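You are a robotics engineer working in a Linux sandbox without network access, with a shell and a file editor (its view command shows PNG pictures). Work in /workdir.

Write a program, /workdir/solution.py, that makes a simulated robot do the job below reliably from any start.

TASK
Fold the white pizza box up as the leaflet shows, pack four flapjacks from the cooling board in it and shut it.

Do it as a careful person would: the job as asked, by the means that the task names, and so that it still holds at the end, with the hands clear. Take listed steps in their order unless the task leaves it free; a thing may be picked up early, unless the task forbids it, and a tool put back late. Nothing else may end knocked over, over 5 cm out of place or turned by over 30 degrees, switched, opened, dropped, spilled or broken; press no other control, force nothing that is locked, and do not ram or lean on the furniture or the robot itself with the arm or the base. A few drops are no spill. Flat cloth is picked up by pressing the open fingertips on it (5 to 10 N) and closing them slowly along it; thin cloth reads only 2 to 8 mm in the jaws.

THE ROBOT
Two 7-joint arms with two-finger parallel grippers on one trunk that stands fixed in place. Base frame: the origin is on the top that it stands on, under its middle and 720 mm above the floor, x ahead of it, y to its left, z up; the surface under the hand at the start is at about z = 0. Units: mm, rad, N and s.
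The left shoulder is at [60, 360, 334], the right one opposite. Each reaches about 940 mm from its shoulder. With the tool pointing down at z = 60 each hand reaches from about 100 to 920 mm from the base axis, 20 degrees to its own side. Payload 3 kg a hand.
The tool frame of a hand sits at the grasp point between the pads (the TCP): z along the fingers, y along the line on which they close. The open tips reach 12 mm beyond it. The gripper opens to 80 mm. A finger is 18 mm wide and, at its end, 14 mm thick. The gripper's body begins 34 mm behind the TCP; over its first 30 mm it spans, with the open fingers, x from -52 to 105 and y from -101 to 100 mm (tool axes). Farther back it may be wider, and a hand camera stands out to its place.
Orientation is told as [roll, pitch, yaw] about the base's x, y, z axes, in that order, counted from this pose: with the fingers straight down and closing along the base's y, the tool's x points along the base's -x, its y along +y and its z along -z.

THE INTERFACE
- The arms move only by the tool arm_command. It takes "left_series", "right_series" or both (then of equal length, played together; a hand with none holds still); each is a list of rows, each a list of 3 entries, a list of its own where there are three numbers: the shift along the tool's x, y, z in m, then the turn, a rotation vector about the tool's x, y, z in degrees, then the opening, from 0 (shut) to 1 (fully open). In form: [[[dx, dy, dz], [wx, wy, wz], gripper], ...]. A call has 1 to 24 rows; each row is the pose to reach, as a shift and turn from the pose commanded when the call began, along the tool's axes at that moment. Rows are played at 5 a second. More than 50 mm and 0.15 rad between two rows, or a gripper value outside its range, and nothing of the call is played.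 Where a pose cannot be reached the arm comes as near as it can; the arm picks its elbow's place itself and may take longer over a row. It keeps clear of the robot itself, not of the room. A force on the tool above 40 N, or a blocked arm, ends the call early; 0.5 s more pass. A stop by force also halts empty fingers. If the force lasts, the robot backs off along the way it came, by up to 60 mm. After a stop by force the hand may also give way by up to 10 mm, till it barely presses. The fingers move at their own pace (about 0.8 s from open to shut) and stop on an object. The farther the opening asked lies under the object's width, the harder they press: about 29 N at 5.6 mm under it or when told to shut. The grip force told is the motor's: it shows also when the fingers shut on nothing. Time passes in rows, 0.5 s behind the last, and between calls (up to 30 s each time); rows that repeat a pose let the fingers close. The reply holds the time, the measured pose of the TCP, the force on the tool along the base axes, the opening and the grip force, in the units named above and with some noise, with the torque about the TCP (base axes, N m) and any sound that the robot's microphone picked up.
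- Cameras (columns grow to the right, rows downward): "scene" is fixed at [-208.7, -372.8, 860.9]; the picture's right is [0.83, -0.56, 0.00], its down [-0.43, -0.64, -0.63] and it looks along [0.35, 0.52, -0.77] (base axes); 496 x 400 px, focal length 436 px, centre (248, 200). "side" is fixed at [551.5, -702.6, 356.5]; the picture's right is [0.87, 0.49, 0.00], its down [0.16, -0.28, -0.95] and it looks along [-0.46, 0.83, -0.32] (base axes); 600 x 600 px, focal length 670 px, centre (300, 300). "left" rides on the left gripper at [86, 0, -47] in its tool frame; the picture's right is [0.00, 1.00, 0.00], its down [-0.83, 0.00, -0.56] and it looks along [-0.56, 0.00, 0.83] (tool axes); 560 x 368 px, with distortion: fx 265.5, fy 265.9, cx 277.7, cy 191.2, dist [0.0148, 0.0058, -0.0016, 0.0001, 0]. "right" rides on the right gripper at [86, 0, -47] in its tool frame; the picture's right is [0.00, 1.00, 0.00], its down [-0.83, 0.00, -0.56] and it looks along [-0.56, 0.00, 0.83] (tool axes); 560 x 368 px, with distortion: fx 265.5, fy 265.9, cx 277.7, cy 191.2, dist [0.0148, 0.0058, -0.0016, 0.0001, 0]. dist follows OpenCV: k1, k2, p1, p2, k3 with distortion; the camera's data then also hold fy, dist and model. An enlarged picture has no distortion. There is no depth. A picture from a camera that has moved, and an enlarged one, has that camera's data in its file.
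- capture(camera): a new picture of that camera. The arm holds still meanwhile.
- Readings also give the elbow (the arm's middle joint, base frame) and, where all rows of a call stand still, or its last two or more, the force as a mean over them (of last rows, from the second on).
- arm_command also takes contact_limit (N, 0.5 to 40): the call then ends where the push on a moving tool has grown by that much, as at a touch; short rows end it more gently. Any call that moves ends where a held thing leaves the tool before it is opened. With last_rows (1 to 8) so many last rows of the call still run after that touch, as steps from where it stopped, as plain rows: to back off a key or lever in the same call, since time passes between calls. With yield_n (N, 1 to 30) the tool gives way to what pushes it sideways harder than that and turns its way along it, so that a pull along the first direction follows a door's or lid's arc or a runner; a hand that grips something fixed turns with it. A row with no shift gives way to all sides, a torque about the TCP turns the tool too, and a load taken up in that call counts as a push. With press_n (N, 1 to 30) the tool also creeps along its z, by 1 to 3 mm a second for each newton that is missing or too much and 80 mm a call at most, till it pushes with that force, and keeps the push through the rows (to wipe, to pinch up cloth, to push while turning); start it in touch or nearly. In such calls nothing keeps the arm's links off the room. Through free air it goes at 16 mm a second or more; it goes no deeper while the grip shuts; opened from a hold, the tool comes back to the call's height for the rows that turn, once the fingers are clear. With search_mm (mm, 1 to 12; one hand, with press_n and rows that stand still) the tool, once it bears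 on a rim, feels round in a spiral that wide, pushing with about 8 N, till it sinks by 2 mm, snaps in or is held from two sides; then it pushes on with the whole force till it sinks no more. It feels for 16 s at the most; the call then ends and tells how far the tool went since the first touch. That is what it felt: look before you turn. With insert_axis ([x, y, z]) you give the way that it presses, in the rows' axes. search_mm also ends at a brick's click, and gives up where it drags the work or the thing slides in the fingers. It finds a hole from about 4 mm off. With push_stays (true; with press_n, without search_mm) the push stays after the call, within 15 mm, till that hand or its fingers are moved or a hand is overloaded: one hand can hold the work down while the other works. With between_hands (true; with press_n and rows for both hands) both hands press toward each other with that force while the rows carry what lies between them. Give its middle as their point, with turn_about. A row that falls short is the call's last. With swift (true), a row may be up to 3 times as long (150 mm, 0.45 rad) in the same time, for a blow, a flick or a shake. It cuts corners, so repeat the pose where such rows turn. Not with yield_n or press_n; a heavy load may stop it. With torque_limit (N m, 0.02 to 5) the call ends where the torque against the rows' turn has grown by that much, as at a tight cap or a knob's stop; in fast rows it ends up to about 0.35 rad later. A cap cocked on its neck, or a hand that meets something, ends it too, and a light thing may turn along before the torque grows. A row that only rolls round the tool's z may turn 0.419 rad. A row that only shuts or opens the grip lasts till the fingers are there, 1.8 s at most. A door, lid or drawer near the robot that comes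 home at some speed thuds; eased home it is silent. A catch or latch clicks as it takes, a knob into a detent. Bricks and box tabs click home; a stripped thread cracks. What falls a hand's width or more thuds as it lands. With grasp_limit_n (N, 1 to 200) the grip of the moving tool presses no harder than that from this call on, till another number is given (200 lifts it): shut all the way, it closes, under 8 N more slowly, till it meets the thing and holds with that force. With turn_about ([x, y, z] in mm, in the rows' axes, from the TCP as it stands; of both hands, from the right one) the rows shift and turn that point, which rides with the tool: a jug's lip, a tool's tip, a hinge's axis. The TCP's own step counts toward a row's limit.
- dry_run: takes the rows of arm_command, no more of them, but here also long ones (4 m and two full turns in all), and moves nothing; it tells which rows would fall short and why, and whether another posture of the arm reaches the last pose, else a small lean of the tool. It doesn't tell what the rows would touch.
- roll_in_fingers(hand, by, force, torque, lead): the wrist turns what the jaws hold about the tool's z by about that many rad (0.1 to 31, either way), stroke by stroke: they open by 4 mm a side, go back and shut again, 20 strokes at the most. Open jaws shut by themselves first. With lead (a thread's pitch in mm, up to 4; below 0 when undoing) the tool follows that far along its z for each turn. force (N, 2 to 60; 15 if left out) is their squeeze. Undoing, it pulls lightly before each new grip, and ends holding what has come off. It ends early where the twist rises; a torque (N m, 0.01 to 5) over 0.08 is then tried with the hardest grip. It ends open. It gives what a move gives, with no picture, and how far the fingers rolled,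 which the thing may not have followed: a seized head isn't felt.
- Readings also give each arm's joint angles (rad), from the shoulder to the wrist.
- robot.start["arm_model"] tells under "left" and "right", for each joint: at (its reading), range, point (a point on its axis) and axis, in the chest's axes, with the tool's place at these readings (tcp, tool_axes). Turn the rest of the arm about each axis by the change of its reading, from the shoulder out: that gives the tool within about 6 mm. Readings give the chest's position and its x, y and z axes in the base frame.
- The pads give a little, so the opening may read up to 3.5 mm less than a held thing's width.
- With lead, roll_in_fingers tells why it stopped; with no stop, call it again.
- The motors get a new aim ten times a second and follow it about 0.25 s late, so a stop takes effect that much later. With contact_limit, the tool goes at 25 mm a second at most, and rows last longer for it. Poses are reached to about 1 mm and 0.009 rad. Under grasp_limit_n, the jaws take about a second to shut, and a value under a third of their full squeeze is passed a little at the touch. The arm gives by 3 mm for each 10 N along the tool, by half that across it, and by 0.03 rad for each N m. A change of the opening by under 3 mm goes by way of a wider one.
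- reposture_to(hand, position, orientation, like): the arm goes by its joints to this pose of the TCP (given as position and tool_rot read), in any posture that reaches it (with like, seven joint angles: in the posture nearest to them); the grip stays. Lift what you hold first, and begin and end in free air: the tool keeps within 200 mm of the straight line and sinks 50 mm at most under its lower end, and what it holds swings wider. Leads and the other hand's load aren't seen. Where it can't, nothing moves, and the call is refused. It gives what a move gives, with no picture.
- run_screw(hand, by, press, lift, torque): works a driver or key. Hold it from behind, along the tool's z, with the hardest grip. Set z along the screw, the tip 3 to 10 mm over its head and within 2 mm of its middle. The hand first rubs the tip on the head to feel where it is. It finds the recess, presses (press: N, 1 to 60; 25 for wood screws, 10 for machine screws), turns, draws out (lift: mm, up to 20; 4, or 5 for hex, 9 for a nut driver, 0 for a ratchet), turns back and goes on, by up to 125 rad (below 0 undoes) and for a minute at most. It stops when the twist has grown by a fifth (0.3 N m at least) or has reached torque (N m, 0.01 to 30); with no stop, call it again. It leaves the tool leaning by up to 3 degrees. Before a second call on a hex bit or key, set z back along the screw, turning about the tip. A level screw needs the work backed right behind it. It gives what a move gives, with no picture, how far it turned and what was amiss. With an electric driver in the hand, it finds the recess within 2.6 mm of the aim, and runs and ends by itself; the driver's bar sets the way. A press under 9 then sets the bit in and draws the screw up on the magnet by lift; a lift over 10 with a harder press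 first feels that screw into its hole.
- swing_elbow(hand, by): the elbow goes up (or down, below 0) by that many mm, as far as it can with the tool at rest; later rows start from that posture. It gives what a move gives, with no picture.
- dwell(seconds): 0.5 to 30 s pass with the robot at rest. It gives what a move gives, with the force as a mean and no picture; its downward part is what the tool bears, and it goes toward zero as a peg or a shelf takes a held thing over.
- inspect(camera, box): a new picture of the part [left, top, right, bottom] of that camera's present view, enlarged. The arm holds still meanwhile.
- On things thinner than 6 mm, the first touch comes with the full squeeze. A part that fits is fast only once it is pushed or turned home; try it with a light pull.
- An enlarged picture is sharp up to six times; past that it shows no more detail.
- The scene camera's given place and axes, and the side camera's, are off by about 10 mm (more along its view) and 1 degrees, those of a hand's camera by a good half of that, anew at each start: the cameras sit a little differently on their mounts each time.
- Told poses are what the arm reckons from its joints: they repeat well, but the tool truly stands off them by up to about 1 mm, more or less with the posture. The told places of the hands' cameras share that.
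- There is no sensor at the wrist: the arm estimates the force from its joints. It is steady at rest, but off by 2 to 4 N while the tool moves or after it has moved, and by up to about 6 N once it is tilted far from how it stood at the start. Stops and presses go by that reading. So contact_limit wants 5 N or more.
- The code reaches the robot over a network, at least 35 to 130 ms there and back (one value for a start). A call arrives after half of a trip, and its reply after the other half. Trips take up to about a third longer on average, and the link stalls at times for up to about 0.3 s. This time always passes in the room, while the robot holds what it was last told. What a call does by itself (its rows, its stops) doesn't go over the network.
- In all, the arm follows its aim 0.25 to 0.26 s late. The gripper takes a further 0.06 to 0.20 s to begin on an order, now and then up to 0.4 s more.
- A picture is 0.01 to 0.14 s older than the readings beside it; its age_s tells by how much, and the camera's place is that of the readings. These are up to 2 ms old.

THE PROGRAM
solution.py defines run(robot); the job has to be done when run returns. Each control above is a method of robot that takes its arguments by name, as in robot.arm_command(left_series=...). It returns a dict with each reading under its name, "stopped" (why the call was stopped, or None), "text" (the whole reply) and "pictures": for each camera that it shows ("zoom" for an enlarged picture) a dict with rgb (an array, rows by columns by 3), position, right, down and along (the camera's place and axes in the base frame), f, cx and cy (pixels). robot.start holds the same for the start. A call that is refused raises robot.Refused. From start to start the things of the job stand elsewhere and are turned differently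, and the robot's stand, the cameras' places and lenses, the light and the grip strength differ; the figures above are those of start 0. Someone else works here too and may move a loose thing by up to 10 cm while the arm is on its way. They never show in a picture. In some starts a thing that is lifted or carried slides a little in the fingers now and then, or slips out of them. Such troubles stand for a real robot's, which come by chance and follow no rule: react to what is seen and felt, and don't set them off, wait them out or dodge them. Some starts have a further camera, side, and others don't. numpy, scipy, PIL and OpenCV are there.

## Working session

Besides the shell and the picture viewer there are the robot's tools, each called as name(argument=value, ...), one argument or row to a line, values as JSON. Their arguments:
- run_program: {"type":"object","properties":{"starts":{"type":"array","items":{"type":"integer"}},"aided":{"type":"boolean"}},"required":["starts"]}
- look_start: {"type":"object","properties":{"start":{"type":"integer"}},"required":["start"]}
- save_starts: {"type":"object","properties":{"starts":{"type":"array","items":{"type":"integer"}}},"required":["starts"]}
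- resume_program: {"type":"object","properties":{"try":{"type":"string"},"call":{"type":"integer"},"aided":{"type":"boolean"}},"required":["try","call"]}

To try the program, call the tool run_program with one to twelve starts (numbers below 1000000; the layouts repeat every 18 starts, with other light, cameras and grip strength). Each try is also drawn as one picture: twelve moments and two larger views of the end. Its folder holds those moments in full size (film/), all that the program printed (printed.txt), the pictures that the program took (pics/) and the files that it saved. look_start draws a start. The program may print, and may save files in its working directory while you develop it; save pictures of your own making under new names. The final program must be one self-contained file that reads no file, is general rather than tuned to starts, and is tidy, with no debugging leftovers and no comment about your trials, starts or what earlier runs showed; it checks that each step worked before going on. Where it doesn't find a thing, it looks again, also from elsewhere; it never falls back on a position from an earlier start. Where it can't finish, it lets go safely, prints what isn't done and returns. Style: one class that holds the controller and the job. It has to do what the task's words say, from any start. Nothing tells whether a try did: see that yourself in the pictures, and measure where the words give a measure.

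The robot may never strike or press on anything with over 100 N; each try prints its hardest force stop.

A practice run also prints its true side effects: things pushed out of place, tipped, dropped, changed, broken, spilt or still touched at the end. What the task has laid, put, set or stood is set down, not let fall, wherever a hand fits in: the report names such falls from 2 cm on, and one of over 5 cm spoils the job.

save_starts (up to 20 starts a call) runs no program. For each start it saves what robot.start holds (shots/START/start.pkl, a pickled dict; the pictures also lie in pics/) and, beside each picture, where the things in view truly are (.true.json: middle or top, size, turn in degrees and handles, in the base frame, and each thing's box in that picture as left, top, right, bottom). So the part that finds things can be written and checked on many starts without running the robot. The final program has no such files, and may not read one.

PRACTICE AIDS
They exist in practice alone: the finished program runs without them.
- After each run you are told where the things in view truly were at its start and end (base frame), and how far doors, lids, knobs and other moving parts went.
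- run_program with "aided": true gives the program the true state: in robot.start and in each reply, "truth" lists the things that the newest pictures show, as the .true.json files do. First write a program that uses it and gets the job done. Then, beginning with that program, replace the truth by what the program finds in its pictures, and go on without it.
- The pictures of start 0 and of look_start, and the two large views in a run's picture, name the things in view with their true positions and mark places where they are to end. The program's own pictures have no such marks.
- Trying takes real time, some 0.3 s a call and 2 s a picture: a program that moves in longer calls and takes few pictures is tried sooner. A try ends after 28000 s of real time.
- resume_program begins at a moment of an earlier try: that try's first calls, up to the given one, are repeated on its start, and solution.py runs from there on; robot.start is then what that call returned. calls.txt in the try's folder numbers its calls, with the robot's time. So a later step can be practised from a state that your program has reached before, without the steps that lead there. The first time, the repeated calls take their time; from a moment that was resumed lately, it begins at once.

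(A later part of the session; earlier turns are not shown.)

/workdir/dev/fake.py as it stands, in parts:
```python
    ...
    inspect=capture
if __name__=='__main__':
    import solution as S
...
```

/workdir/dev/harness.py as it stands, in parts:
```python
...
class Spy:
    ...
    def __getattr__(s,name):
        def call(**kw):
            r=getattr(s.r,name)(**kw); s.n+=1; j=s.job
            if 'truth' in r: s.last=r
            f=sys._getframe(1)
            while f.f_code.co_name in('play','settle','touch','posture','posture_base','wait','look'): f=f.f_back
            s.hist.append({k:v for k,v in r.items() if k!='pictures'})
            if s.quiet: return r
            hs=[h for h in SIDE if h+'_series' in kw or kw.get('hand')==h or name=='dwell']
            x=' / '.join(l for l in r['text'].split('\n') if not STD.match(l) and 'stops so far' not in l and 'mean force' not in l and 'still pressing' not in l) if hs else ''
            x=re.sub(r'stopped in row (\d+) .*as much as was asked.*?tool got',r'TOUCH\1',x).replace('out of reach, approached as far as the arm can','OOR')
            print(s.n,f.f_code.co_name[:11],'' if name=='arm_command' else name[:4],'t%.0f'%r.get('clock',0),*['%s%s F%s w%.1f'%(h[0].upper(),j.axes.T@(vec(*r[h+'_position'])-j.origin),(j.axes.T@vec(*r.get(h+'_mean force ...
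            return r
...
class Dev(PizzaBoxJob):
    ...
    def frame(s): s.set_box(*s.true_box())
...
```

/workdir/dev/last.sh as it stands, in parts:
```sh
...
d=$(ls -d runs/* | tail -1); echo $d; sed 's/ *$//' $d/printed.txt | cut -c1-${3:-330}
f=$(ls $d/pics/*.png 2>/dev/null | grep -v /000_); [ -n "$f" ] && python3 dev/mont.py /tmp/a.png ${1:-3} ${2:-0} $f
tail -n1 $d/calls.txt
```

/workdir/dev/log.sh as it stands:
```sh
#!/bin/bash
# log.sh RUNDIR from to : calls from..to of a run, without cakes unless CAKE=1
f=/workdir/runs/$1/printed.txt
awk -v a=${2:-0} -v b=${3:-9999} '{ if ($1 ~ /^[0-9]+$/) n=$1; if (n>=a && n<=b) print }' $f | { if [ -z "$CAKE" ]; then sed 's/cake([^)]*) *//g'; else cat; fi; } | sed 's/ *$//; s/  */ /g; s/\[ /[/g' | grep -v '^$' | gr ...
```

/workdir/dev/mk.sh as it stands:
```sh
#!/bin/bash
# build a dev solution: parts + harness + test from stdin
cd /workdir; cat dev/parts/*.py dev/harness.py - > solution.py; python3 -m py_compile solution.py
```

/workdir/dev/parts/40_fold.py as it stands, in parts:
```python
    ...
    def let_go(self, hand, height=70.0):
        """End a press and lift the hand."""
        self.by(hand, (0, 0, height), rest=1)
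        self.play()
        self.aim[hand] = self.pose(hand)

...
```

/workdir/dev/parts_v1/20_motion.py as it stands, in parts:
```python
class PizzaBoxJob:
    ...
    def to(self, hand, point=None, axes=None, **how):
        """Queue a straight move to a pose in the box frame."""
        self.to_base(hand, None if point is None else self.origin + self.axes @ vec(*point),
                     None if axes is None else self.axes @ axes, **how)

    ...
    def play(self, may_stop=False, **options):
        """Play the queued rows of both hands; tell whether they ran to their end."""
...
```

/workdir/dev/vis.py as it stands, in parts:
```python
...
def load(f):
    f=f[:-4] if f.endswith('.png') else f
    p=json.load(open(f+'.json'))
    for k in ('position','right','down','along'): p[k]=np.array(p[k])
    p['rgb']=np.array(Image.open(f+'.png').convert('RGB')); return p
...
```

run_program(
  starts=[5,13,15],
  aided=true,
)

```text
start 5: the program ran to its end; ended at 381 s after 164 calls; force stops 0; side effects: box leaflet on the floor; bake box front is still touched; bake box inner is still touched; picture: runs/075_start5/film.png
truly, at the start (base frame, mm): white pizza box middle [179.0, -124.0, 2.0], turned -95.0 degrees; flapjack middle [202.0, 226.0, 19.0], turned -91.0 degrees; white pizza box inside top [181.0, -124.0, 3.0], turned -95.0 degrees; flapjack middle [98.0, 226.0, 19.0], turned -84.0 degrees; flapjack middle [202.0, 134.0, 19.0], turned -83.0 degrees; flapjack middle [98.0, 134.0, 19.0], turned -87.0 degrees; leaflet middle [469.0, 302.0, 133.0], turned -81.0 degrees; white pizza box lid flap middle [465.0, -148.0, 2.0], turned to 0.0 degrees (shut 90.0, open 0.0); white pizza box left lid wing middle [385.0, -55.0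, 2.0], turned to 0.0 degrees (shut 90.0, open 0.0); white pizza box lid middle [375.0, -140.0, 2.0], turned to 0.0 degrees (shut 90.0, open 0.0); light switch middle [739.0, 550.0, 430.0], turned to 8.0 degrees (shut -8.0, open 8.0); white pizza box left back ear middle [287.0, -37.0, 2.0], turned to 0.0 degrees (shut 90.0, open 0.0); white pizza box right lid wing middle [370.0, -227.0, 2.0], turned to 0.0 degrees (shut 90.0, open 0.0); white pizza box back wall middle [280.0, -132.0, 2.0], turned to -0.0 degrees (shut 90.0, open 0.0); white pizza box right back ear middle [271.0, -227.0, 2.0], turned to 0.0 degrees (shut 90.0, open 0.0); white pizza box left side middle [187.0, -29.0, 2.0], turned to 0.0 degrees (shut 90.0, open 0.0)
truly, at the end (base frame, mm): white pizza box middle [549.0, 670.0, 328.0], turned 0.0 degrees; flapjack middle [202.0, 226.0, 19.0], turned -91.0 degrees; white pizza box inside top [549.0, 672.0, 328.0], turned 0.0 degrees; flapjack middle [98.0, 226.0, 19.0], turned -84.0 degrees; flapjack middle [202.0, 134.0, 19.0], turned -83.0 degrees; white pizza box left front ear middle [493.0, 616.0, 387.0], turned to 89.1 degrees (shut 90.0, open 0.0); white pizza box wall top middle [546.0, 626.0, 407.0], turned to 62.2 degrees (shut 90.0, open 0.0); white pizza box front wall middle [546.0, 613.0, 391.0], turned to 85.6 degrees (shut 90.0, open 0.0); white pizza box inner wall middle [546.0, 630.0, 388.0], turned to 86.1 degrees (shut 90.0, open 0.0); white pizza box left side middle [471.0, 680.0, 340.0], turned to 88.3 degrees (shut 90.0, open 0.0); white pizza box right front ear middle [600.0, 617.0, 392.0], turned to 89.1 degrees (shut 90.0, open 0.0); white pizza box right side middle [625.0, 681.0, 347.0], turned to 88.3 degrees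 (shut 90.0, open 0.0); white pizza box left back ear middle [494.0, 747.0, 294.0], turned to 80.4 degrees (shut 90.0, open 0.0); white pizza box right back ear middle [605.0, 749.0, 299.0], turned to 79.2 degrees (shut 90.0, open 0.0); light switch middle [739.0, 550.0, 430.0], turned to 8.0 degrees (shut -8.0, open 8.0); white pizza box lid middle [553.0, 830.0, 218.0], turned to 21.2 degrees (shut 90.0, open 0.0)
truly, parts that move: white pizza box lid flap turns from 90 (shut) to 0 (open) degrees: 0 at the start, 0 to 0 on the way, 0 at the end; white pizza box left lid wing turns from 90 (shut) to 0 (open) degrees: 0 at the start, 0 to 2.8 on the way, 1.3 at the end; white pizza box lid turns from 90 (shut) to 0 (open) degrees: 0 at the start, -0.4 to 63.4 on the way, 21.2 at the end; light switch turns from -8 (shut) to 8 (open) degrees: 8 at the start, 8 to 8 on the way, 8 at the end; white pizza box left back ear turns from 90 (shut) to 0 (open) degrees: 0 at the start, -31 to 150.9 on the way, 80.4 at the end; white pizza box right lid wing turns from 90 (shut) to 0 (open) degrees: 0 at the start, -0.4 to 96.1 on the way, 55.9 at the end; white pizza box back wall turns from 90 (shut) to 0 (open) degrees: -0 at the start, -16.8 to 44.7 on the way, -12.8 at the end; white pizza box right back ear turns from 90 (shut) to 0 (open) degrees: 0 at the start, -46.4 to 149.2 on the way, 79.2 at the end

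start 13: the program ran to its end; ended at 604 s after 268 calls; force stops 0; side effects: none; picture: runs/075_start13/film.png
truly, at the start (base frame, mm): white pizza box middle [158.0, -113.0, 2.0], turned -88.0 degrees; flapjack middle [202.0, 134.0, 19.0], turned -83.0 degrees; white pizza box inside top [160.0, -113.0, 3.0], turned -88.0 degrees; flapjack middle [98.0, 134.0, 19.0], turned -87.0 degrees; flapjack middle [98.0, 226.0, 19.0], turned -84.0 degrees; flapjack middle [202.0, 226.0, 19.0], turned -91.0 degrees; leaflet middle [458.0, 313.0, 133.0], turned -95.0 degrees; white pizza box lid flap middle [445.0, -105.0, 2.0], turned to 0.0 degrees (shut 90.0, open 0.0); white pizza box left lid wing middle [354.0, -21.0, 2.0], turned to 0.0 degrees (shut 90.0, open 0.0); white pizza box lid middle [354.0, -108.0, 2.0], turned to 0.0 degrees (shut 90.0, open 0.0); white pizza box right lid wing middle [359.0, -194.0, 2.0], turned to 0.0 degrees (shut 90.0, open 0.0)
truly, at the end (base frame, mm): white pizza box middle [387.0, -171.0, 2.0], turned -91.0 degrees; flapjack middle [352.0, -197.0, 14.0], turned -91.0 degrees; white pizza box inside top [389.0, -171.0, 3.0], turned -91.0 degrees; flapjack middle [352.0, -142.0, 14.0], turned -93.0 degrees; flapjack middle [423.0, -197.0, 14.0], turned -91.0 degrees; flapjack middle [425.0, -145.0, 14.0], turned -91.0 degrees; white pizza box wall top middle [308.0, -170.0, 40.0], turned to 83.8 degrees (shut 90.0, open 0.0); white pizza box left side middle [388.0, -94.0, 21.0], turned to 89.5 degrees (shut 90.0, open 0.0); white pizza box right side middle [386.0, -248.0, 21.0], turned to 88.6 degrees (shut 90.0, open 0.0); white pizza box left back ear middle [469.0, -117.0, 21.0], turned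 to 81.9 degrees (shut 90.0, open 0.0); white pizza box right back ear middle [468.0, -228.0, 21.0], turned to 79.7 degrees (shut 90.0, open 0.0); white pizza box inner wall middle [312.0, -170.0, 22.0], turned to 95.1 degrees (shut 90.0, open 0.0); white pizza box front wall middle [305.0, -170.0, 21.0], turned to 89.2 degrees (shut 90.0, open 0.0); white pizza box back wall middle [488.0, -173.0, 4.0], turned to 6.8 degrees (shut 90.0, open 0.0); white pizza box right front ear middle [308.0, -223.0, 21.0], turned to 89.5 degrees (shut 90.0, open 0.0); white pizza box left front ear middle [309.0, -116.0, 21.0], turned to 89.5 degrees (shut 90.0, open 0.0)
truly, parts that move: white pizza box lid flap turns from 90 (shut) to 0 (open) degrees: 0 at the start, 0 to 51.6 on the way, 51.6 at the end; white pizza box left lid wing turns from 90 (shut) to 0 (open) degrees: 0 at the start, 0 to 2.2 on the way, 1.2 at the end; white pizza box lid turns from 90 (shut) to 0 (open) degrees: 0 at the start, -0.5 to 65.8 on the way, 10.8 at the end; white pizza box right lid wing turns from 90 (shut) to 0 (open) degrees: 0 at the start, -0.6 to 96.2 on the way, 54.8 at the end; white pizza box back wall turns from 90 (shut) to 0 (open) degrees: -0 at the start, -0.8 to 44.9 on the way, 6.8 at the end; white pizza box left back ear turns from 90 (shut) to 0 (open) degrees: 0 at the start, -40.3 to 152.1 on the way, 81.9 at the end; white pizza box right back ear turns from 90 (shut) to 0 (open) degrees: 0 at the start, -46.2 to 149.1 on the way, 79.7 at the end; white pizza box left side turns from 90 (shut) to 0 (open) degrees: 0 at the start, -0.1 to 149.1 on the way, 89.5 at the end

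start 15: the program ran to its end; ended at 597 s after 268 calls; force stops 1, the hardest at 40 N; side effects: none; picture: runs/075_start15/film.png
truly, at the start (base frame, mm): white pizza box middle [169.0, -132.0, 2.0], turned -86.0 degrees; flapjack middle [202.0, 226.0, 19.0], turned -91.0 degrees; white pizza box inside top [170.0, -132.0, 3.0], turned -86.0 degrees; flapjack middle [98.0, 135.0, 19.0], turned -87.0 degrees; flapjack middle [202.0, 134.0, 19.0], turned -83.0 degrees; flapjack middle [98.0, 227.0, 19.0], turned -84.0 degrees; light switch middle [739.0, 550.0, 430.0], turned to 8.0 degrees (shut -8.0, open 8.0); leaflet middle [434.0, 290.0, 133.0], turned -89.0 degrees; white pizza box lid flap middle [456.0, -115.0, 2.0], turned to 0.0 degrees (shut 90.0, open 0.0); white pizza box left lid wing middle [362.0, -34.0, 2.0], turned to 0.0 degrees (shut 90.0, open 0.0); white pizza box lid middle [365.0, -120.0, 2.0], turned to 0.0 degrees (shut 90.0, open 0.0); white pizza box right lid wing middle [373.0, -206.0, 2.0], turned to 0.0 degrees (shut 90.0, open 0.0); white pizza box left back ear middle [263.0, -31.0, 2.0], turned to 0.0 degrees (shut 90.0, open 0.0); white pizza box back wall middle [269.0, -126.0, 2.0], turned to -0.0 degrees (shut 90.0, open 0.0)
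truly, at the end (base frame, mm): white pizza box middle [392.0, -169.0, 2.0], turned -89.0 degrees; flapjack middle [357.0, -195.0, 14.0], turned -89.0 degrees; white pizza box inside top [393.0, -169.0, 3.0], turned -89.0 degrees; flapjack middle [357.0, -143.0, 14.0], turned -89.0 degrees; flapjack middle [429.0, -194.0, 14.0], turned -89.0 degrees; flapjack middle [425.0, -142.0, 14.0], turned -87.0 degrees; white pizza box wall top middle [313.0, -170.0, 40.0], turned to 79.8 degrees (shut 90.0, open 0.0); white pizza box left side middle [390.0, -92.0, 21.0], turned to 89.7 degrees (shut 90.0, open 0.0); white pizza box left back ear middle [472.0, -113.0, 20.0], turned to 82.0 degrees (shut 90.0, open 0.0); white pizza box inner wall middle [317.0, -170.0, 22.0], turned to 99.0 degrees (shut 90.0, open 0.0); white pizza box front wall middle [310.0, -170.0, 21.0], turned to 89.2 degrees (shut 90.0, open 0.0); white pizza box left front ear middle [312.0, -117.0, 21.0], turned to 89.5 degrees (shut 90.0, open 0.0); white pizza box back wall middle [492.0, -168.0, 3.0], turned to 5.9 degrees (shut 90.0, open 0.0); white pizza box right side middle [393.0, -265.0, 2.0], turned to 0.1 degrees (shut 90.0, open 0.0); white pizza box right back ear middle [493.0, -263.0, 2.0], turned to 0.4 degrees (shut 90.0, open 0.0); white pizza box right front ear middle [291.0, -266.0, 2.0], turned to 1.2 degrees (shut 90.0, open 0.0)
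truly, parts that move: light switch turns from -8 (shut) to 8 (open) degrees: 8 at the start, 8 to 8 on the way, 8 at the end; white pizza box lid flap turns from 90 (shut) to 0 (open) degrees: 0 at the start, 0 to 53.5 on the way, 53.5 at the end; white pizza box left lid wing turns from 90 (shut) to 0 (open) degrees: 0 at the start, 0 to 2.1 on the way, 1.3 at the end; white pizza box lid turns from 90 (shut) to 0 (open) degrees: 0 at the start, -0.4 to 64.7 on the way, 9.8 at the end; white pizza box right lid wing turns from 90 (shut) to 0 (open) degrees: 0 at the start, -0.6 to 96.3 on the way, 55.9 at the end; white pizza box left back ear turns from 90 (shut) to 0 (open) degrees: 0 at the start, -27.9 to 152.5 on the way, 82 at the end; white pizza box back wall turns from 90 (shut) to 0 (open) degrees: -0 at the start, -0.5 to 44.8 on the way, 5.9 at the end; white pizza box right back ear turns from 90 (shut) to 0 (open) degrees: 0 at the start, 0 to 0.5 on the way, 0.4 at the end
```

```bash
cd /workdir; cat > dev/brief.sh <<'E'
#!/bin/bash
# brief.sh RUN pattern
/workdir/dev/log.sh $1 | cut -c1-${W:-170} | grep '=\|rror\|Trouble\|stopped' | grep "${2:-.}\|rror\|Trouble" | sed 's/ t[0-9]* / /; s/\.[0-9]\?\([] ]\)/\1/g'
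E
chmod +x dev/brief.sh; for r in $(ls runs | tail -3); do echo $r; dev/brief.sh $r 'keep\|click_tabs\|raise_lid' ; done
```

```text
075_start13
85 keep R[40 -11 130] F[2 1 -2] w80 ls=85 rs=85
112 click_tabs repo R[60 -100 109] F[1 0 0] w0 ls=89
116 click_tabs L[-76 44 25] F[-1 1 1] w9 iw=110 wt=70
117 click_tabs R[-77 -62 54] F[3 -4 22] w0 iw=94 rs=89 wt=86 heard: click, click
123 keep L[-77 43 23] F[-1 0 -1] w9 iw=96
130 raise_lid L[-79 42 24] F[-3 0 -1] w9 BOX(310,-100,4 y0 t1) fw=91 l=8
131 raise_lid L[-78 42 24] F[-1 1 -2] w9 R[230 -101 61] F[1 -1 -1] w0 BOX(315,-98,4 y1 t1) bw~18 l=12 rlw=2
132 raise_lid L[-78 42 24] F[-2 1 1] w9 R[198 -101 108] F[2 -3 -3] w0 BOX(323,-98,5 y1 t2) bw~31 l=21
133 raise_lid L[-78 42 24 ] F[-4 3 3] w9 R[151 -101 139] F[1 -2 -1] w0 BOX(331,-98,5 y1 t2) bw~54 l=19 rbe=85
134 raise_lid L[-79 42 24] F[-4 0 2] w9 R[96 -101 148] F[2 0 -3] w0 BOX(337,-98,4 y1 t1) bw~78 l=17 rbe=88
135 raise_lid L[-79 43 23] F[-5 2 3] w9 R[54 -100 138] F[4 -1 -2] w0 BOX(342,-98,2 y0 t0) bw~92 l=24 rbe=90
137 raise_lid R[198 -135 108] F[0 0 -1] w0 bw~45 l=10
075_start15
87 keep R[40 -12 130] F[0 0 1] w80 ls=83
116 click_tabs L[-77 44 26] F[1 0 2] w9 iw=109 wt=71
117 click_tabs R[-77 -62 55 ] F[1 -6 20] w0 iw=100 wt=81 heard: click, click
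123 keep L[-77 43 23] F[1 0 2] w9 iw=100
128 raise_lid L[-85 44 23] F[1 0 0] w9 BOX(308,-100,18 y0 t11) bw~10 rfe=11
130 raise_lid L[-80 44 23] F[1 -1 -1] w9 BOX(310,-100,4 y0 t1) l=7 rfe=1
131 raise_lid L[-80 44 24] F[0 1 0] w9 R[230 -100 61] F[-1 -2 -1] w0 BOX(315,-98,5 y1 t2) bw~18 l=11 rlw=2
134 raise_lid L[-80 44 23] F[-2 2 0] w9 R[96 -101 147] F[0 -2 0] w0 BOX(338,-99,5 y1 t2) bw~83 l=10
135 raise_lid L[-81 45 23] F[-3 1 0] w9 R[54 -101 138] F[1 -1 0] w0 BOX(342,-100,4 y0 t1) bw~92 l=23
137 raise_lid R[198 -135 109] F[-2 0 -1] w0 bw~44 l=10
075_start5
88 keep R[39 -12 130] F[1 0 0] w80 ls=84 rs=85
118 click_tabs R[-78 -63 56] F[1 -6 21] w0 fw=90 iw=102 wt=71
119 click_tabs L[-76 44 27] F[-3 3 -2] w9 iw=108
124 keep L[-77 43 24 ] F[1 1 -1] w9 iw=110
131 raise_lid L[-79 43 24] F[-1 1 -3] w9 BOX(311,-99,4 y0 t1) bw~8 fw=90 l=6
132 raise_lid L[-78 43 24] F[-1 0 1] w9 R[230 -100 62] F[-2 -1 -2] w0 BOX(316,-99,5 y1 t2) bw~17 l=12 rlw=1
133 raise_lid L[-79 43 24] F[-3 3 2] w9 R[198 -100 108] F[1 -1 -2] w0 BOX(323,-99,6 y1 t2) bw~36 l=14 rs=88
134 raise_lid L[-79 43 24] F[-2 2 0] w9 R[151 -100 139] F[1 -2 -1] w0 BOX(331,-99,5 y1 t2) bw~59 l=12 rbe=86
135 raise_lid L[-79 43 24] F[-2 3 1] w9 R[97 -101 148] F[2 -2 1] w0 BOX(338,-99,4 y1 t2) bw~83 l=10 rbe=89
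136 raise_lid L[-80 43 24] F[-6 3 3] w9 R[54 -100 139] F[3 -2 1] w0 BOX(342,-100,4 y0 t1) bw~91 l=23 rbe=90 rlw=2
138 raise_lid R[198 -135 109] F[0 -1 0] w0 BOX(343,-100,2 y0 t1) bw~45 l=10
```

```bash
cd /workdir; dev/log.sh 075_start13 138 162 | cut -c1-150; echo; dev/log.sh 075_start15 36 56 | cut -c1-200; echo; dev/log.sh 075_start5 100 120 | cut -c1-140
```

```text
138 fold_lid t294 R[199.8 -119.3 260.3] F[0 1 1] w0.0 lbe=84
139 fold_lid repo t296 R[240.3 -49.6 270.1] F[1 1 0] w0.0
140 slide_box t297 L[-79. 42.5 24. ] F[-2 0 1] w9.3 BOX(335,-139,2 y-5 t0)
142 fold_wing t300 R[155. -94.7 154.2] F[2 0 -1] w19.5 bw~52 l=12
143 fold_wing t302 R[154.6 -94.6 153.9] F[1 0 -1] w2.6 bw~51 l=17 rlw=-1
144 fold_wing t306 R[132.6 -68.9 162.7] F[-2 1 0] w2.6 l=19 rlw=96
145 fold_wing dwel t317 L[-78.1 42.7 23.8] F[2 0 -1] w9.3 R[132.8 -68.9 162.7] F[-3 1 0] w2.6
146 fold_wing t321 R[164.7 -85.9 236.8] F[1 0 0] w9.0 rlw=55
147 fold_tucks t322 R[204.8 -85. 267.3] F[1 1 1] w9.0
148 slide_box t323 L[-78.4 43.2 23.7] F[-2 -1 1] w9.3 BOX(321,-159,2 y-20 t0) bw=45
149 fold_wing t327 R[155.8 95.6 155.9] F[3 -2 5] w20.2 bw~10 l=60 llw=2
150 fold_wing t328 R[155.6 95.3 154.9] F[3 -2 5] w0.0 bw~8 l=66
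151 fold_wing t333 R[133.8 68.7 161.9] F[1 2 1] w0.0 bw~23 l=30
152 fold_wing dwel t343 L[-78.2 43.5 23.6] F[-4 0 2] w9.3 R[133.7 68.9 161.7] F[2 1 2] w0.0 llw=1
153 fold_wing t347 R[164.4 84.8 237.2] F[2 -1 -1] w9.9 lbe=82
154 fold_flap t351 R[170.1 -20.1 196.7] F[3 2 0] w19.8
155 fold_flap t352 R[170.1 -20.1 196.7] F[2 2 0] w0.0
156 fold_flap t357 R[224.7 -19.4 118.8] F[0 -1 0] w0.0 bw~17 l=24
157 fold_flap dwel t367 L[-78.3 43.4 23.6] F[-2 -2 1] w9.3 R[224.6 -19.5 118.8] F[1 -1 0] w0.0
158 fold_flap t372 R[242.3 -20.6 207.4] F[1 1 0] w30.1 l=23
159 pack_all t373 R[182.1 -20.8 277.5] F[1 3 -1] w30.1 bw=15
160 slide_box t374 L[-78.7 43. 23.8] F[0 -1 -1] w9.3 BOX(330,-109,2 y0 t0) rbe=80
161 park_left t380 L[155.6 310.9 389. ] F[0 -2 -2] w20.2
162 park_left t384 L[174.4 731.1 395.7] F[-1 -2 -2] w20.2 wt=84

36 let_go t80 R[22.1 -49.5 59.8] F[-1 0 0] w64.0
37 keep t81 R[89.3 -69.5 130.2] F[0 0 0] w80.0
 located left side [-1. -1.] 0.0
39 fold_sides t82 R[69.9 -129.8 90.6] F[0 0 2] w80.0
40 hold t83 L[10.2 37.8 91.2] F[0 -1 0] w63.6
41 hold repo t84 L[10.3 38.1 80. ] F[1 -2 1] w63.6
42 hold t86 L[10. 37.8 17.2] F[0 -1 5] w63.6
43 hold t88 L[10.8 36.6 16.7] F[-4 6 24] w63.6 BOX(322,-116,1 y0 t0)
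44 fold_over t88 R[50. -128.3 80.5] F[0 1 0] w5.1
45 fold_over repo t89 R[50.4 -128.5 80.4] F[1 0 1] w0.0
46 fold_over t90 R[49.9 -127.9 14.8] F[1 1 2] w0.0
47 fold_over t92 R[49.6 -128.2 13.7] F[0 1 2] w5.5 stopped in row 7 (right hand): the force on the tool passed its limit at 40 N (the readings are from after the stop); the commanded pose is now the m
48 fold_over t93 R[49.7 -127.2 12.9] F[0 1 1] w0.0
49 fold_over t94 R[50.3 -126.8 14.8] F[-1 0 1] w0.0
50 fold_over t96 R[50.3 -116.9 14.6] F[0 -1 1] w0.0 BOX(322,-109,2 y0 t0)
51 fold_over t98 R[50.1 -103.2 41.3] F[-1 -1 1] w0.0
52 fold_over t100 R[50.5 -118.9 16.6] F[0 0 2] w0.0
53 fold_over t106 R[50.5 -77.7 41. ] F[-1 0 0] w0.0
54 fold_over t109 R[50. -60.7 27. ] F[-1 -1 0] w0.0
55 fold_over dwel t122 L[11. 36.3 17.2] F[0 -1 2] w63.6 R[50. -60.8 27.1] F[-1 0 0] w0.0
56 fold_over t124 R[50.4 -104.6 63.8] F[1 0 0] w0.0

100 roll_front t209 L[-174. -0.3 12.5] F[-15 3 0] w0.0
101 roll_front t213 L[-151.3 0. 50.4] F[-9 5 6] w0.0 BOX(326,-117,1 y0 t0) iw=16 wt=49
102 roll_front t216 L[-169.4 -0.1 19.3] F[-9 6 0] w0.0 iw=3 wt=23
103 roll_front t220 L[-111.3 42.5 80.2] F[-2 -2 -1] w33.3 fw=61 iw=12 lfe=84 ls=83 rfe=84 wt=50
104 roll_front t224 L[-73.9 43.3 54.4] F[0 3 4] w46.1 fw=91 iw=15 lfe=100 ls=86 rfe=97 rs=86 wt=74
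105 roll_front t226 L[-69.1 43.2 45.1] F[0 1 2] w42.6 fw=88 iw=20 lfe=92 ls=88 rfe=92 rs=88 wt=88
106 roll_front t228 L[-67.3 43.2 34.6] F[3 2 2] w35.8 iw=29 lfe=90 ls=90 rfe=90 rs=90 wt=98
107 roll_front t230 L[-69.5 43.8 23.8] F[1 4 -1] w26.6 fw=89 iw=51
108 roll_front t231 L[-71.3 43.9 23.9] F[3 3 0] w22.4 iw=58
109 roll_front t232 L[-75.7 43.4 26.8] F[4 2 -5] w14.1 iw=96 ls=89 wt=73
110 roll_front t234 L[-77.7 43.6 27.2] F[-2 4 -1] w9.0 fw=90 iw=110 wt=70
111 let_go t235 R[55.3 -11.6 86.7] F[-1 -2 -1] w64.0
112 click_tabs t238 R[90.4 -100.3 110.6] F[0 1 1] w0.0
113 click_tabs repo t242 R[60.2 -100. 109.7] F[-2 0 0] w0.0
114 click_tabs t243 R[-78.8 -100.2 89.2] F[2 0 1] w0.0
115 click_tabs repo t245 R[-77.7 -79.9 79.9] F[0 0 0] w0.0
116 click_tabs t246 R[-78.1 -63.4 60.2] F[0 -1 1] w0.0
117 click_tabs t247 L[-76.8 43.7 27.3] F[0 0 0] w9.3
118 click_tabs t250 R[-78. -63.2 56.1] F[1 -6 21] w0.0 fw=90 iw=102 wt=71
119 click_tabs t251 L[-76.8 44. 27.1] F[-3 3 -2] w9.0 iw=108
120 let_go t252 R[-77.9 -62.1 79. ] F[-1 -2 -1] w0.0
```

```bash
cd /workdir; python3 - <<'E'
import pickle
for r,a in(('075_start5',116),('075_start13',115),('075_start15',115),('072_start9',117),('072_start11',115)):
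    h=pickle.load(open(f'runs/{r}/hist.pkl','rb'))
    for x in h[a-1:a+3]:
        T={t['name'][16:]:t.get('now') for t in x['truth']}
        print(r,x['left_grip_width'],x['left_grip_force'],x['left_position'],x['right_position'][2],x['right_ft_force'],T['front wall'],T['wall top'],T['inner wall'],'%.1f'%(T['front wall']+T['wall top']+T['inner wall']),'click' in x['text'])
E
```

```text
075_start5 9.0 36.1 [247.3, -73.6, 27.2] 60.2 [-0.2, -1.2, 0.8] 90.0 69.9 110.2 270.1 False
075_start5 9.3 14.4 [247.2, -73.3, 27.3] 60.2 [-0.8, -1.7, 1.5] 90.0 70.1 110.0 270.1 False
075_start5 12.2 10.9 [247.2, -73.2, 27.2] 56.1 [1.5, -7.9, 23.6] 89.5 71.2 102.1 262.8 False
075_start5 9.0 36.8 [247.2, -73.0, 27.1] 56.0 [2.4, -8.3, 26.4] 90.2 71.9 108.3 270.4 False
075_start13 9.0 38.0 [246.1, -72.7, 26.5] 59.6 [2.1, 1.0, 0.6] 90.4 69.0 111.0 270.4 False
075_start13 9.3 10.2 [246.0, -72.5, 25.7] 60.0 [2.7, 1.0, 0.3] 90.0 69.9 110.2 270.1 False
075_start13 9.3 21.4 [246.3, -72.9, 25.6] 54.8 [1.7, -3.5, 23.7] 89.9 86.5 94.2 270.6 True
075_start13 9.3 40.1 [246.2, -72.8, 25.6] 54.7 [3.3, -1.2, 25.1] 90.0 86.5 94.2 270.7 False
075_start15 9.0 39.0 [245.7, -66.1, 27.5] 59.8 [-1.0, -0.1, 0.7] 90.0 69.8 110.4 270.2 False
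075_start15 9.4 3.4 [245.5, -65.8, 26.3] 60.0 [-1.0, 0.1, 1.6] 89.8 71.2 108.6 269.6 False
075_start15 9.8 3.8 [245.5, -65.5, 26.0] 55.0 [1.2, -6.6, 25.1] 89.5 81.0 99.5 270.0 True
075_start15 9.0 38.9 [245.7, -65.4, 26.0] 55.0 [1.2, -6.6, 25.0] 89.5 81.1 99.6 270.2 False
072_start9 9.0 41.9 [243.5, -72.5, 25.3] 59.8 [-0.5, 0.3, 0.4] 90.0 69.2 110.9 270.1 False
072_start9 9.4 4.2 [243.7, -72.5, 25.5] 60.0 [-0.6, 0.8, 0.1] 89.9 71.6 108.4 269.9 False
072_start9 9.4 5.2 [243.6, -72.3, 25.3] 54.8 [-0.4, -6.7, 25.0] 89.6 81.1 99.4 270.1 True
072_start9 9.1 41.2 [243.6, -72.1, 25.3] 54.8 [-0.4, -6.1, 24.8] 89.8 81.2 99.5 270.5 False
072_start11 9.0 23.2 [245.2, -72.6, 24.9] 60.5 [0.3, -2.1, -2.0] 89.9 71.1 109.0 270.0 False
072_start11 9.8 3.1 [245.3, -72.4, 24.7] 60.1 [1.5, -1.9, -2.2] 89.6 74.7 104.4 268.7 False
072_start11 9.5 2.2 [245.3, -72.0, 24.3] 54.3 [1.1, -5.9, 23.5] 89.9 86.4 94.3 270.6 True
072_start11 9.5 23.0 [245.4, -71.8, 24.4] 54.2 [1.2, -6.0, 26.2] 90.0 86.4 94.3 270.7 False
```

```bash
cd /workdir/dev; cat > /tmp/t1.py <<'E'
def test(j):
    j.frame(); j.jaw=dict(left=0,right=0)
    for jaw in JAWS:
        j.to("left", jaw=jaw, rest=3); j.play()
        j.to("right", rest=7); j.play(press_n=26, push_stays=True)
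        print(jaw,j.now['left_grip_width'],j.now['left_grip_force'])
        if 'click' in j.now['text']: break
        j.let_go('right',5)
        j.to("left", jaw=0); j.play()
E
(echo "JAWS=(12,11.5,11,10.5,10,9.5)"; cat /tmp/t1.py) | ./mk.sh
```

```text
(no output)
```

resume_program(
  try="075_start5",
  call=116,
  aided=true,
)

```text
start 5: the program ran to its end; ended at 281 s after 25 calls; force stops 0; side effects: bake box front is still touched; bake box roll is still touched; bake box inner is still touched; picture: runs/076_start5/film.png
truly, at the start (base frame, mm): white pizza box middle [179.0, -124.0, 2.0], turned -95.0 degrees; flapjack middle [202.0, 226.0, 19.0], turned -91.0 degrees; white pizza box inside top [181.0, -124.0, 3.0], turned -95.0 degrees; flapjack middle [98.0, 226.0, 19.0], turned -84.0 degrees; flapjack middle [202.0, 134.0, 19.0], turned -83.0 degrees; flapjack middle [98.0, 134.0, 19.0], turned -87.0 degrees; leaflet middle [469.0, 302.0, 133.0], turned -81.0 degrees; white pizza box lid flap middle [465.0, -148.0, 2.0], turned to 0.0 degrees (shut 90.0, open 0.0); white pizza box left lid wing middle [385.0, -55.0, 2.0], turned to 0.0 degrees (shut 90.0, open 0.0); white pizza box lid middle [375.0, -140.0, 2.0], turned to 0.0 degrees (shut 90.0, open 0.0); light switch middle [739.0, 550.0, 430.0], turned to 8.0 degrees (shut -8.0, open 8.0); white pizza box left back ear middle [287.0, -37.0, 2.0], turned to 0.0 degrees (shut 90.0, open 0.0); white pizza box right lid wing middle [370.0, -227.0, 2.0], turned to 0.0 degrees (shut 90.0, open 0.0); white pizza box back wall middle [280.0, -132.0, 2.0], turned to -0.0 degrees (shut 90.0, open 0.0); white pizza box right back ear middle [271.0, -227.0, 2.0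], turned to 0.0 degrees (shut 90.0, open 0.0); white pizza box left side middle [187.0, -29.0, 2.0], turned to 0.0 degrees (shut 90.0, open 0.0)
truly, at the end (base frame, mm): white pizza box middle [326.0, -112.0, 2.0], turned -91.0 degrees; flapjack middle [202.0, 226.0, 19.0], turned -91.0 degrees; white pizza box inside top [327.0, -112.0, 3.0], turned -91.0 degrees; flapjack middle [98.0, 226.0, 19.0], turned -84.0 degrees; flapjack middle [202.0, 134.0, 19.0], turned -83.0 degrees; flapjack middle [98.0, 134.0, 19.0], turned -87.0 degrees; white pizza box left front ear middle [248.0, -57.0, 21.0], turned to 89.5 degrees (shut 90.0, open 0.0); white pizza box right front ear middle [246.0, -164.0, 20.0], turned to 89.5 degrees (shut 90.0, open 0.0); white pizza box front wall middle [244.0, -110.0, 21.0], turned to 89.4 degrees (shut 90.0, open 0.0); white pizza box inner wall middle [250.0, -111.0, 21.0], turned to 89.1 degrees (shut 90.0, open 0.0); white pizza box wall top middle [247.0, -111.0, 39.0], turned to 91.6 degrees (shut 90.0, open 0.0); white pizza box right side middle [324.0, -188.0, 21.0], turned to 89.8 degrees (shut 90.0, open 0.0); white pizza box left side middle [327.0, -35.0, 21.0], turned to 89.1 degrees (shut 90.0, open 0.0); white pizza box left back ear middle [408.0, -58.0, 21.0], turned to 80.6 degrees (shut 90.0, open 0.0); white pizza box right back ear middle [407.0, -168.0, 20.0], turned to 79.5 degrees (shut 90.0, open 0.0); white pizza box back wall middle [426.0, -113.0, 2.0], turned to -0.1 degrees (shut 90.0, open 0.0)
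truly, parts that move: white pizza box lid flap turns from 90 (shut) to 0 (open) degrees: 0 at the start, 0 to 0 on the way, 0 at the end; white pizza box left lid wing turns from 90 (shut) to 0 (open) degrees: 0 at the start, 0 to 0.1 on the way, 0.1 at the end; white pizza box lid turns from 90 (shut) to 0 (open) degrees: 0 at the start, 0 to 0.2 on the way, 0 at the end; light switch turns from -8 (shut) to 8 (open) degrees: 8 at the start, 8 to 8 on the way, 8 at the end; white pizza box left back ear turns from 90 (shut) to 0 (open) degrees: 0 at the start, -31 to 150.9 on the way, 80.6 at the end; white pizza box right lid wing turns from 90 (shut) to 0 (open) degrees: 0 at the start, 0 to 0.1 on the way, 0.1 at the end; white pizza box back wall turns from 90 (shut) to 0 (open) degrees: -0 at the start, -0.7 to 0.6 on the way, -0.1 at the end; white pizza box right back ear turns from 90 (shut) to 0 (open) degrees: 0 at the start, -46.4 to 149.2 on the way, 79.5 at the end
```

```bash
cd /workdir; dev/log.sh $(ls runs | tail -1) | cut -c1-200
```

```text
1 test t247 L[-79.3 43.5 27.3] F[-1 0 0] w13.4 BOX(325,-116,2 y0 t0) fw=89 iw=99 lbe=81 lfe=89 ls=89 rbe=80 rfe=90 rs=90 wt=73
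2 test t250 R[-81.8 -63. 55.8] F[0 -5 21] w0.0
12 13.4 4.7
3 let_go t250 R[-81.8 -63. 56. ] F[0 -6 10] w0.0
4 test t252 L[-79.5 43.9 26.9] F[-1 4 -1] w9.0 fw=90 iw=106 wt=74
5 test t253 L[-79.4 43.4 27.2] F[-1 2 -3] w11.2 iw=98 wt=81 heard: click, click
6 test t256 R[-81.3 -61.8 54.5] F[2 -7 23] w0.0 iw=91 wt=88
11.5 11.2 0.2
7 let_go t256 R[-81.9 -60.6 54.8] F[1 -4 7] w0.0
8 test t258 L[-79.8 43.4 27.1] F[-1 3 -2] w9.3 iw=93
9 test t259 L[-79.4 43.5 27.2] F[-1 1 -1] w11.2 iw=91
10 test t261 R[-82.1 -60.2 54.3] F[1 -4 24] w0.0 iw=90 wt=89
11 11.2 0.1
11 let_go t262 R[-82.1 -60.1 54.3] F[1 -5 12] w0.0
12 test t263 L[-79.7 43.6 27.2] F[-1 2 -3] w9.3 iw=91
13 test t264 L[-79.3 43.7 27.2] F[0 2 -3] w10.6 iw=90
14 test t267 R[-81.7 -59.6 54. ] F[0 -7 24] w0.0 BOX(326,-114,2 y-1 t0) wt=90
10.5 10.2 1.0
15 let_go t268 R[-81.7 -59.5 54.6] F[2 -5 9] w0.0
16 test t269 L[-79.8 44. 27.2] F[-1 4 -1] w9.3 iw=90
17 test t270 L[-79.3 43.1 27.6] F[-2 2 -2] w10.2 iw=89
18 test t272 R[-81.8 -59.4 54.8] F[1 -7 20] w0.0 stopped in row 4 (left hand): the held thing left the tool; the commanded pose is now the measured one
19 test t273 R[-81.9 -59.1 54.3] F[2 -5 24] w0.0
10 9.9 2.4
20 let_go t274 R[-82. -58.6 54.3] F[1 -5 9] w0.0
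21 test t275 L[-79.7 43.5 27.5] F[0 2 -3] w9.3
22 test t277 L[-79.3 43.3 27.8] F[0 1 -3] w10.2
23 test t279 R[-82. -57.6 54. ] F[1 -5 24] w0.0 wt=92
9.5 9.9 2.8
24 let_go t280 R[-81.8 -57.3 54.3] F[0 -6 12] w0.0 BOX(326,-112,2 y-1 t0)
25 test t281 L[-79.7 43.9 28. ] F[0 2 -2] w9.3
```

```bash
cd /workdir/dev; ./mk.sh <<'E'
def test(j):
    j.frame(); j.jaw=dict(left=0,right=0)
    j.to("right", rest=7); j.play(press_n=18, push_stays=True)
    j.to("left", jaw=11, rest=4); j.play()
    j.to("left", jaw=0); j.play()
E
```

```text
(no output)
```

resume_program(
  try="075_start5",
  call=116,
  aided=true,
)

```text
start 5: the program ran to its end; ended at 251 s after 3 calls; force stops 0; side effects: bake box front is still touched; bake box roll is still touched; bake box inner is still touched; picture: runs/077_start5/film.png
truly, at the start (base frame, mm): white pizza box middle [179.0, -124.0, 2.0], turned -95.0 degrees; flapjack middle [202.0, 226.0, 19.0], turned -91.0 degrees; white pizza box inside top [181.0, -124.0, 3.0], turned -95.0 degrees; flapjack middle [98.0, 226.0, 19.0], turned -84.0 degrees; flapjack middle [202.0, 134.0, 19.0], turned -83.0 degrees; flapjack middle [98.0, 134.0, 19.0], turned -87.0 degrees; leaflet middle [469.0, 302.0, 133.0], turned -81.0 degrees; white pizza box lid flap middle [465.0, -148.0, 2.0], turned to 0.0 degrees (shut 90.0, open 0.0); white pizza box left lid wing middle [385.0, -55.0, 2.0], turned to 0.0 degrees (shut 90.0, open 0.0); white pizza box lid middle [375.0, -140.0, 2.0], turned to 0.0 degrees (shut 90.0, open 0.0); light switch middle [739.0, 550.0, 430.0], turned to 8.0 degrees (shut -8.0, open 8.0); white pizza box left back ear middle [287.0, -37.0, 2.0], turned to 0.0 degrees (shut 90.0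, open 0.0); white pizza box right lid wing middle [370.0, -227.0, 2.0], turned to 0.0 degrees (shut 90.0, open 0.0); white pizza box back wall middle [280.0, -132.0, 2.0], turned to -0.0 degrees (shut 90.0, open 0.0); white pizza box right back ear middle [271.0, -227.0, 2.0], turned to 0.0 degrees (shut 90.0, open 0.0); white pizza box left side middle [187.0, -29.0, 2.0], turned to 0.0 degrees (shut 90.0, open 0.0)
truly, at the end (base frame, mm): white pizza box middle [327.0, -116.0, 2.0], turned -90.0 degrees; flapjack middle [202.0, 226.0, 19.0], turned -91.0 degrees; white pizza box inside top [328.0, -116.0, 3.0], turned -90.0 degrees; flapjack middle [98.0, 226.0, 19.0], turned -84.0 degrees; flapjack middle [202.0, 134.0, 19.0], turned -83.0 degrees; flapjack middle [98.0, 134.0, 19.0], turned -87.0 degrees; white pizza box left front ear middle [248.0, -63.0, 21.0], turned to 89.5 degrees (shut 90.0, open 0.0); white pizza box right front ear middle [249.0, -169.0, 20.0], turned to 89.5 degrees (shut 90.0, open 0.0); white pizza box inner wall middle [252.0, -116.0, 21.0], turned to 96.7 degrees (shut 90.0, open 0.0); white pizza box front wall middle [245.0, -116.0, 21.0], turned to 89.7 degrees (shut 90.0, open 0.0); white pizza box wall top middle [248.0, -116.0, 40.0], turned to 84.0 degrees (shut 90.0, open 0.0); white pizza box left side middle [326.0, -39.0, 21.0], turned to 88.7 degrees (shut 90.0, open 0.0); white pizza box right side middle [327.0, -192.0, 21.0], turned to 89.8 degrees (shut 90.0, open 0.0); white pizza box left back ear middle [408.0, -60.0, 21.0], turned to 80.8 degrees (shut 90.0, open 0.0); white pizza box right back ear middle [409.0, -170.0, 21.0], turned to 79.6 degrees (shut 90.0, open 0.0); white pizza box back wall middle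 [427.0, -115.0, 2.0], turned to -0.2 degrees (shut 90.0, open 0.0)
truly, parts that move: white pizza box lid flap turns from 90 (shut) to 0 (open) degrees: 0 at the start, 0 to 0 on the way, 0 at the end; white pizza box left lid wing turns from 90 (shut) to 0 (open) degrees: 0 at the start, 0 to 0 on the way, 0 at the end; white pizza box lid turns from 90 (shut) to 0 (open) degrees: 0 at the start, 0 to 0 on the way, 0 at the end; light switch turns from -8 (shut) to 8 (open) degrees: 8 at the start, 8 to 8 on the way, 8 at the end; white pizza box left back ear turns from 90 (shut) to 0 (open) degrees: 0 at the start, 0 to 80.8 on the way, 80.8 at the end; white pizza box right lid wing turns from 90 (shut) to 0 (open) degrees: 0 at the start, 0 to 0 on the way, 0 at the end; white pizza box back wall turns from 90 (shut) to 0 (open) degrees: -0 at the start, -0.2 to -0 on the way, -0.2 at the end; white pizza box right back ear turns from 90 (shut) to 0 (open) degrees: 0 at the start, 0 to 79.7 on the way, 79.6 at the end
```

resume_program(
  try="066_start10",
  call=120,
  aided=true,
)

```text
start 10: the program ran to its end; ended at 253 s after 3 calls; force stops 0; side effects: bake box front is still touched; bake box roll is still touched; bake box inner is still touched; picture: runs/078_start10/film.png
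truly, at the start (base frame, mm): white pizza box middle [159.0, -128.0, 2.0], turned -92.0 degrees; flapjack middle [98.0, 134.0, 19.0], turned -87.0 degrees; white pizza box inside top [160.0, -128.0, 3.0], turned -92.0 degrees; flapjack middle [202.0, 134.0, 19.0], turned -83.0 degrees; flapjack middle [202.0, 226.0, 19.0], turned -91.0 degrees; flapjack middle [98.0, 226.0, 19.0], turned -84.0 degrees; leaflet middle [459.0, 318.0, 133.0], turned -96.0 degrees; white pizza box left lid wing middle [360.0, -47.0, 2.0], turned to 0.0 degrees (shut 90.0, open 0.0); white pizza box lid flap middle [446.0, -136.0, 2.0], turned to 0.0 degrees (shut 90.0, open 0.0)
truly, at the end (base frame, mm): white pizza box middle [324.0, -114.0, 2.0], turned -90.0 degrees; flapjack middle [98.0, 134.0, 19.0], turned -87.0 degrees; white pizza box inside top [326.0, -114.0, 3.0], turned -90.0 degrees; flapjack middle [202.0, 134.0, 19.0], turned -83.0 degrees; flapjack middle [202.0, 226.0, 19.0], turned -91.0 degrees; flapjack middle [98.0, 226.0, 19.0], turned -84.0 degrees; white pizza box left front ear middle [245.0, -61.0, 21.0], turned to 89.6 degrees (shut 90.0, open 0.0); white pizza box right front ear middle [246.0, -169.0, 21.0], turned to 89.6 degrees (shut 90.0, open 0.0); white pizza box front wall middle [242.0, -115.0, 21.0], turned to 90.1 degrees (shut 90.0, open 0.0); white pizza box inner wall middle [249.0, -115.0, 23.0], turned to 109.9 degrees (shut 90.0, open 0.0); white pizza box wall top middle [246.0, -115.0, 41.0], turned to 70.2 degrees (shut 90.0, open 0.0); white pizza box left side middle [324.0, -37.0, 21.0], turned to 87.7 degrees (shut 90.0, open 0.0); white pizza box right side middle [324.0, -192.0, 21.0], turned to 87.8 degrees (shut 90.0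, open 0.0); white pizza box left back ear middle [405.0, -58.0, 21.0], turned to 80.6 degrees (shut 90.0, open 0.0); white pizza box right back ear middle [406.0, -170.0, 21.0], turned to 80.5 degrees (shut 90.0, open 0.0); white pizza box back wall middle [425.0, -114.0, 2.0], turned to -0.1 degrees (shut 90.0, open 0.0)
truly, parts that move: white pizza box left lid wing turns from 90 (shut) to 0 (open) degrees: 0 at the start, 0 to 0.1 on the way, 0.1 at the end; white pizza box lid flap turns from 90 (shut) to 0 (open) degrees: 0 at the start, 0 to 0 on the way, 0 at the end; white pizza box lid turns from 90 (shut) to 0 (open) degrees: 0 at the start, -0.2 to 0.1 on the way, 0 at the end; white pizza box left back ear turns from 90 (shut) to 0 (open) degrees: 0 at the start, -25.4 to 150.6 on the way, 80.6 at the end; white pizza box back wall turns from 90 (shut) to 0 (open) degrees: -0 at the start, -0.6 to 0.4 on the way, -0.1 at the end; white pizza box right lid wing turns from 90 (shut) to 0 (open) degrees: 0 at the start, 0 to 0.1 on the way, 0.1 at the end; white pizza box right back ear turns from 90 (shut) to 0 (open) degrees: 0 at the start, -27.9 to 150.5 on the way, 80.5 at the end; white pizza box left side turns from 90 (shut) to 0 (open) degrees: 0 at the start, -0.1 to 144.9 on the way, 87.7 at the end
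```

```bash
cd /workdir; for r in $(ls runs | tail -2); do dev/log.sh $r | cut -c1-200; done
```

```text
1 test t248 R[-81.4 -63.2 55.3] F[0 -5 14] w0.0 BOX(327,-116,2 y0 t0) fw=90 iw=110 lbe=81 lfe=90 ls=89 rbe=80 rfe=90 rs=90 wt=70
2 test t250 L[-79.2 43.6 27.2] F[-1 0 -2] w10.9 iw=96 wt=83 heard: click, click
3 test t251 L[-79.2 43.7 27.2] F[-1 0 -1] w9.3 wt=84
1 test t250 R[-79.2 -64.8 57.3] F[2 -1 15] w0.0 BOX(324,-114,2 y1 t0) fw=91 iw=120 lbe=81 lfe=90 ls=87 rbe=80 rfe=90 rs=87 wt=59
2 test t252 L[-78.7 42.1 21.7] F[1 1 1] w11.6 fw=90 iw=108 wt=68
3 test t253 L[-78.4 42.2 21.7] F[1 2 1] w8.9 iw=110 wt=70
```

```bash
cd /workdir; cat > dev/looks.py <<'E'
import pickle,glob,sys,numpy as np,cv2
from PIL import Image
def tile(ims,cols,scale=1,out='/tmp/a.png'):
    ims=[cv2.resize(i if i.ndim==3 else np.dstack([i]*3),None,fx=scale,fy=scale,interpolation=cv2.INTER_AREA) for i in ims]
    H=max(i.shape[0] for i in ims);W=max(i.shape[1] for i in ims)
    o=np.zeros((H*((len(ims)+cols-1)//cols),W*cols,3),np.uint8)
    for k,i in enumerate(ims): o[k//cols*H:k//cols*H+i.shape[0],k%cols*W:k%cols*W+i.shape[1]]=i
    Image.fromarray(o).save(out)
def lab(im,t):
    im=np.ascontiguousarray(im).copy(); cv2.putText(im,t,(4,18),0,.6,(0,255,255),1); return im
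def ld(f):
    r=pickle.load(open(f,'rb')); return r,list(r['pictures'].values())[0]
def short(f): return f.split('/')[-2][:3]+'_'+f.split('/')[-2][9:]+' '+f.split('/')[-1][5:-4]
if __name__=='__main__':
    fs=sys.argv[3:]
    tile([lab(ld(f)[1]['rgb'],short(f)) for f in fs],int(sys.argv[1]),float(sys.argv[2]))
E
python3 dev/looks.py 4 0.7 runs/075_start13/look_*.pkl; python3 - <<'E'
import pickle
r=pickle.load(open('/workdir/runs/075_start13/look_002_first.pkl','rb'))
print(r.keys()); print({k:v for k,v in r['pictures']['right'].items() if k!='rgb'}); print(r['text'])
E
```

```text
dict_keys(['stopped', 'text', 'taken', 'truth', 'pictures'])
{'position': array([ 330.8, -136.8,  319.4]), 'right': array([-0.9854,  0.1706,  0.003 ]), 'down': array([0.1689, 0.973 , 0.1574]), 'along': array([ 0.0239,  0.1556, -0.9875]), 'f': 265.5, 'cx': 277.7, 'cy': 191.2, 'fy': 265.9, 'dist': array([ 0.0148,  0.0058, -0.0016,  0.0001,  0.    ]), 'model': 'radial', 'age_s': 0.043}
taken
```

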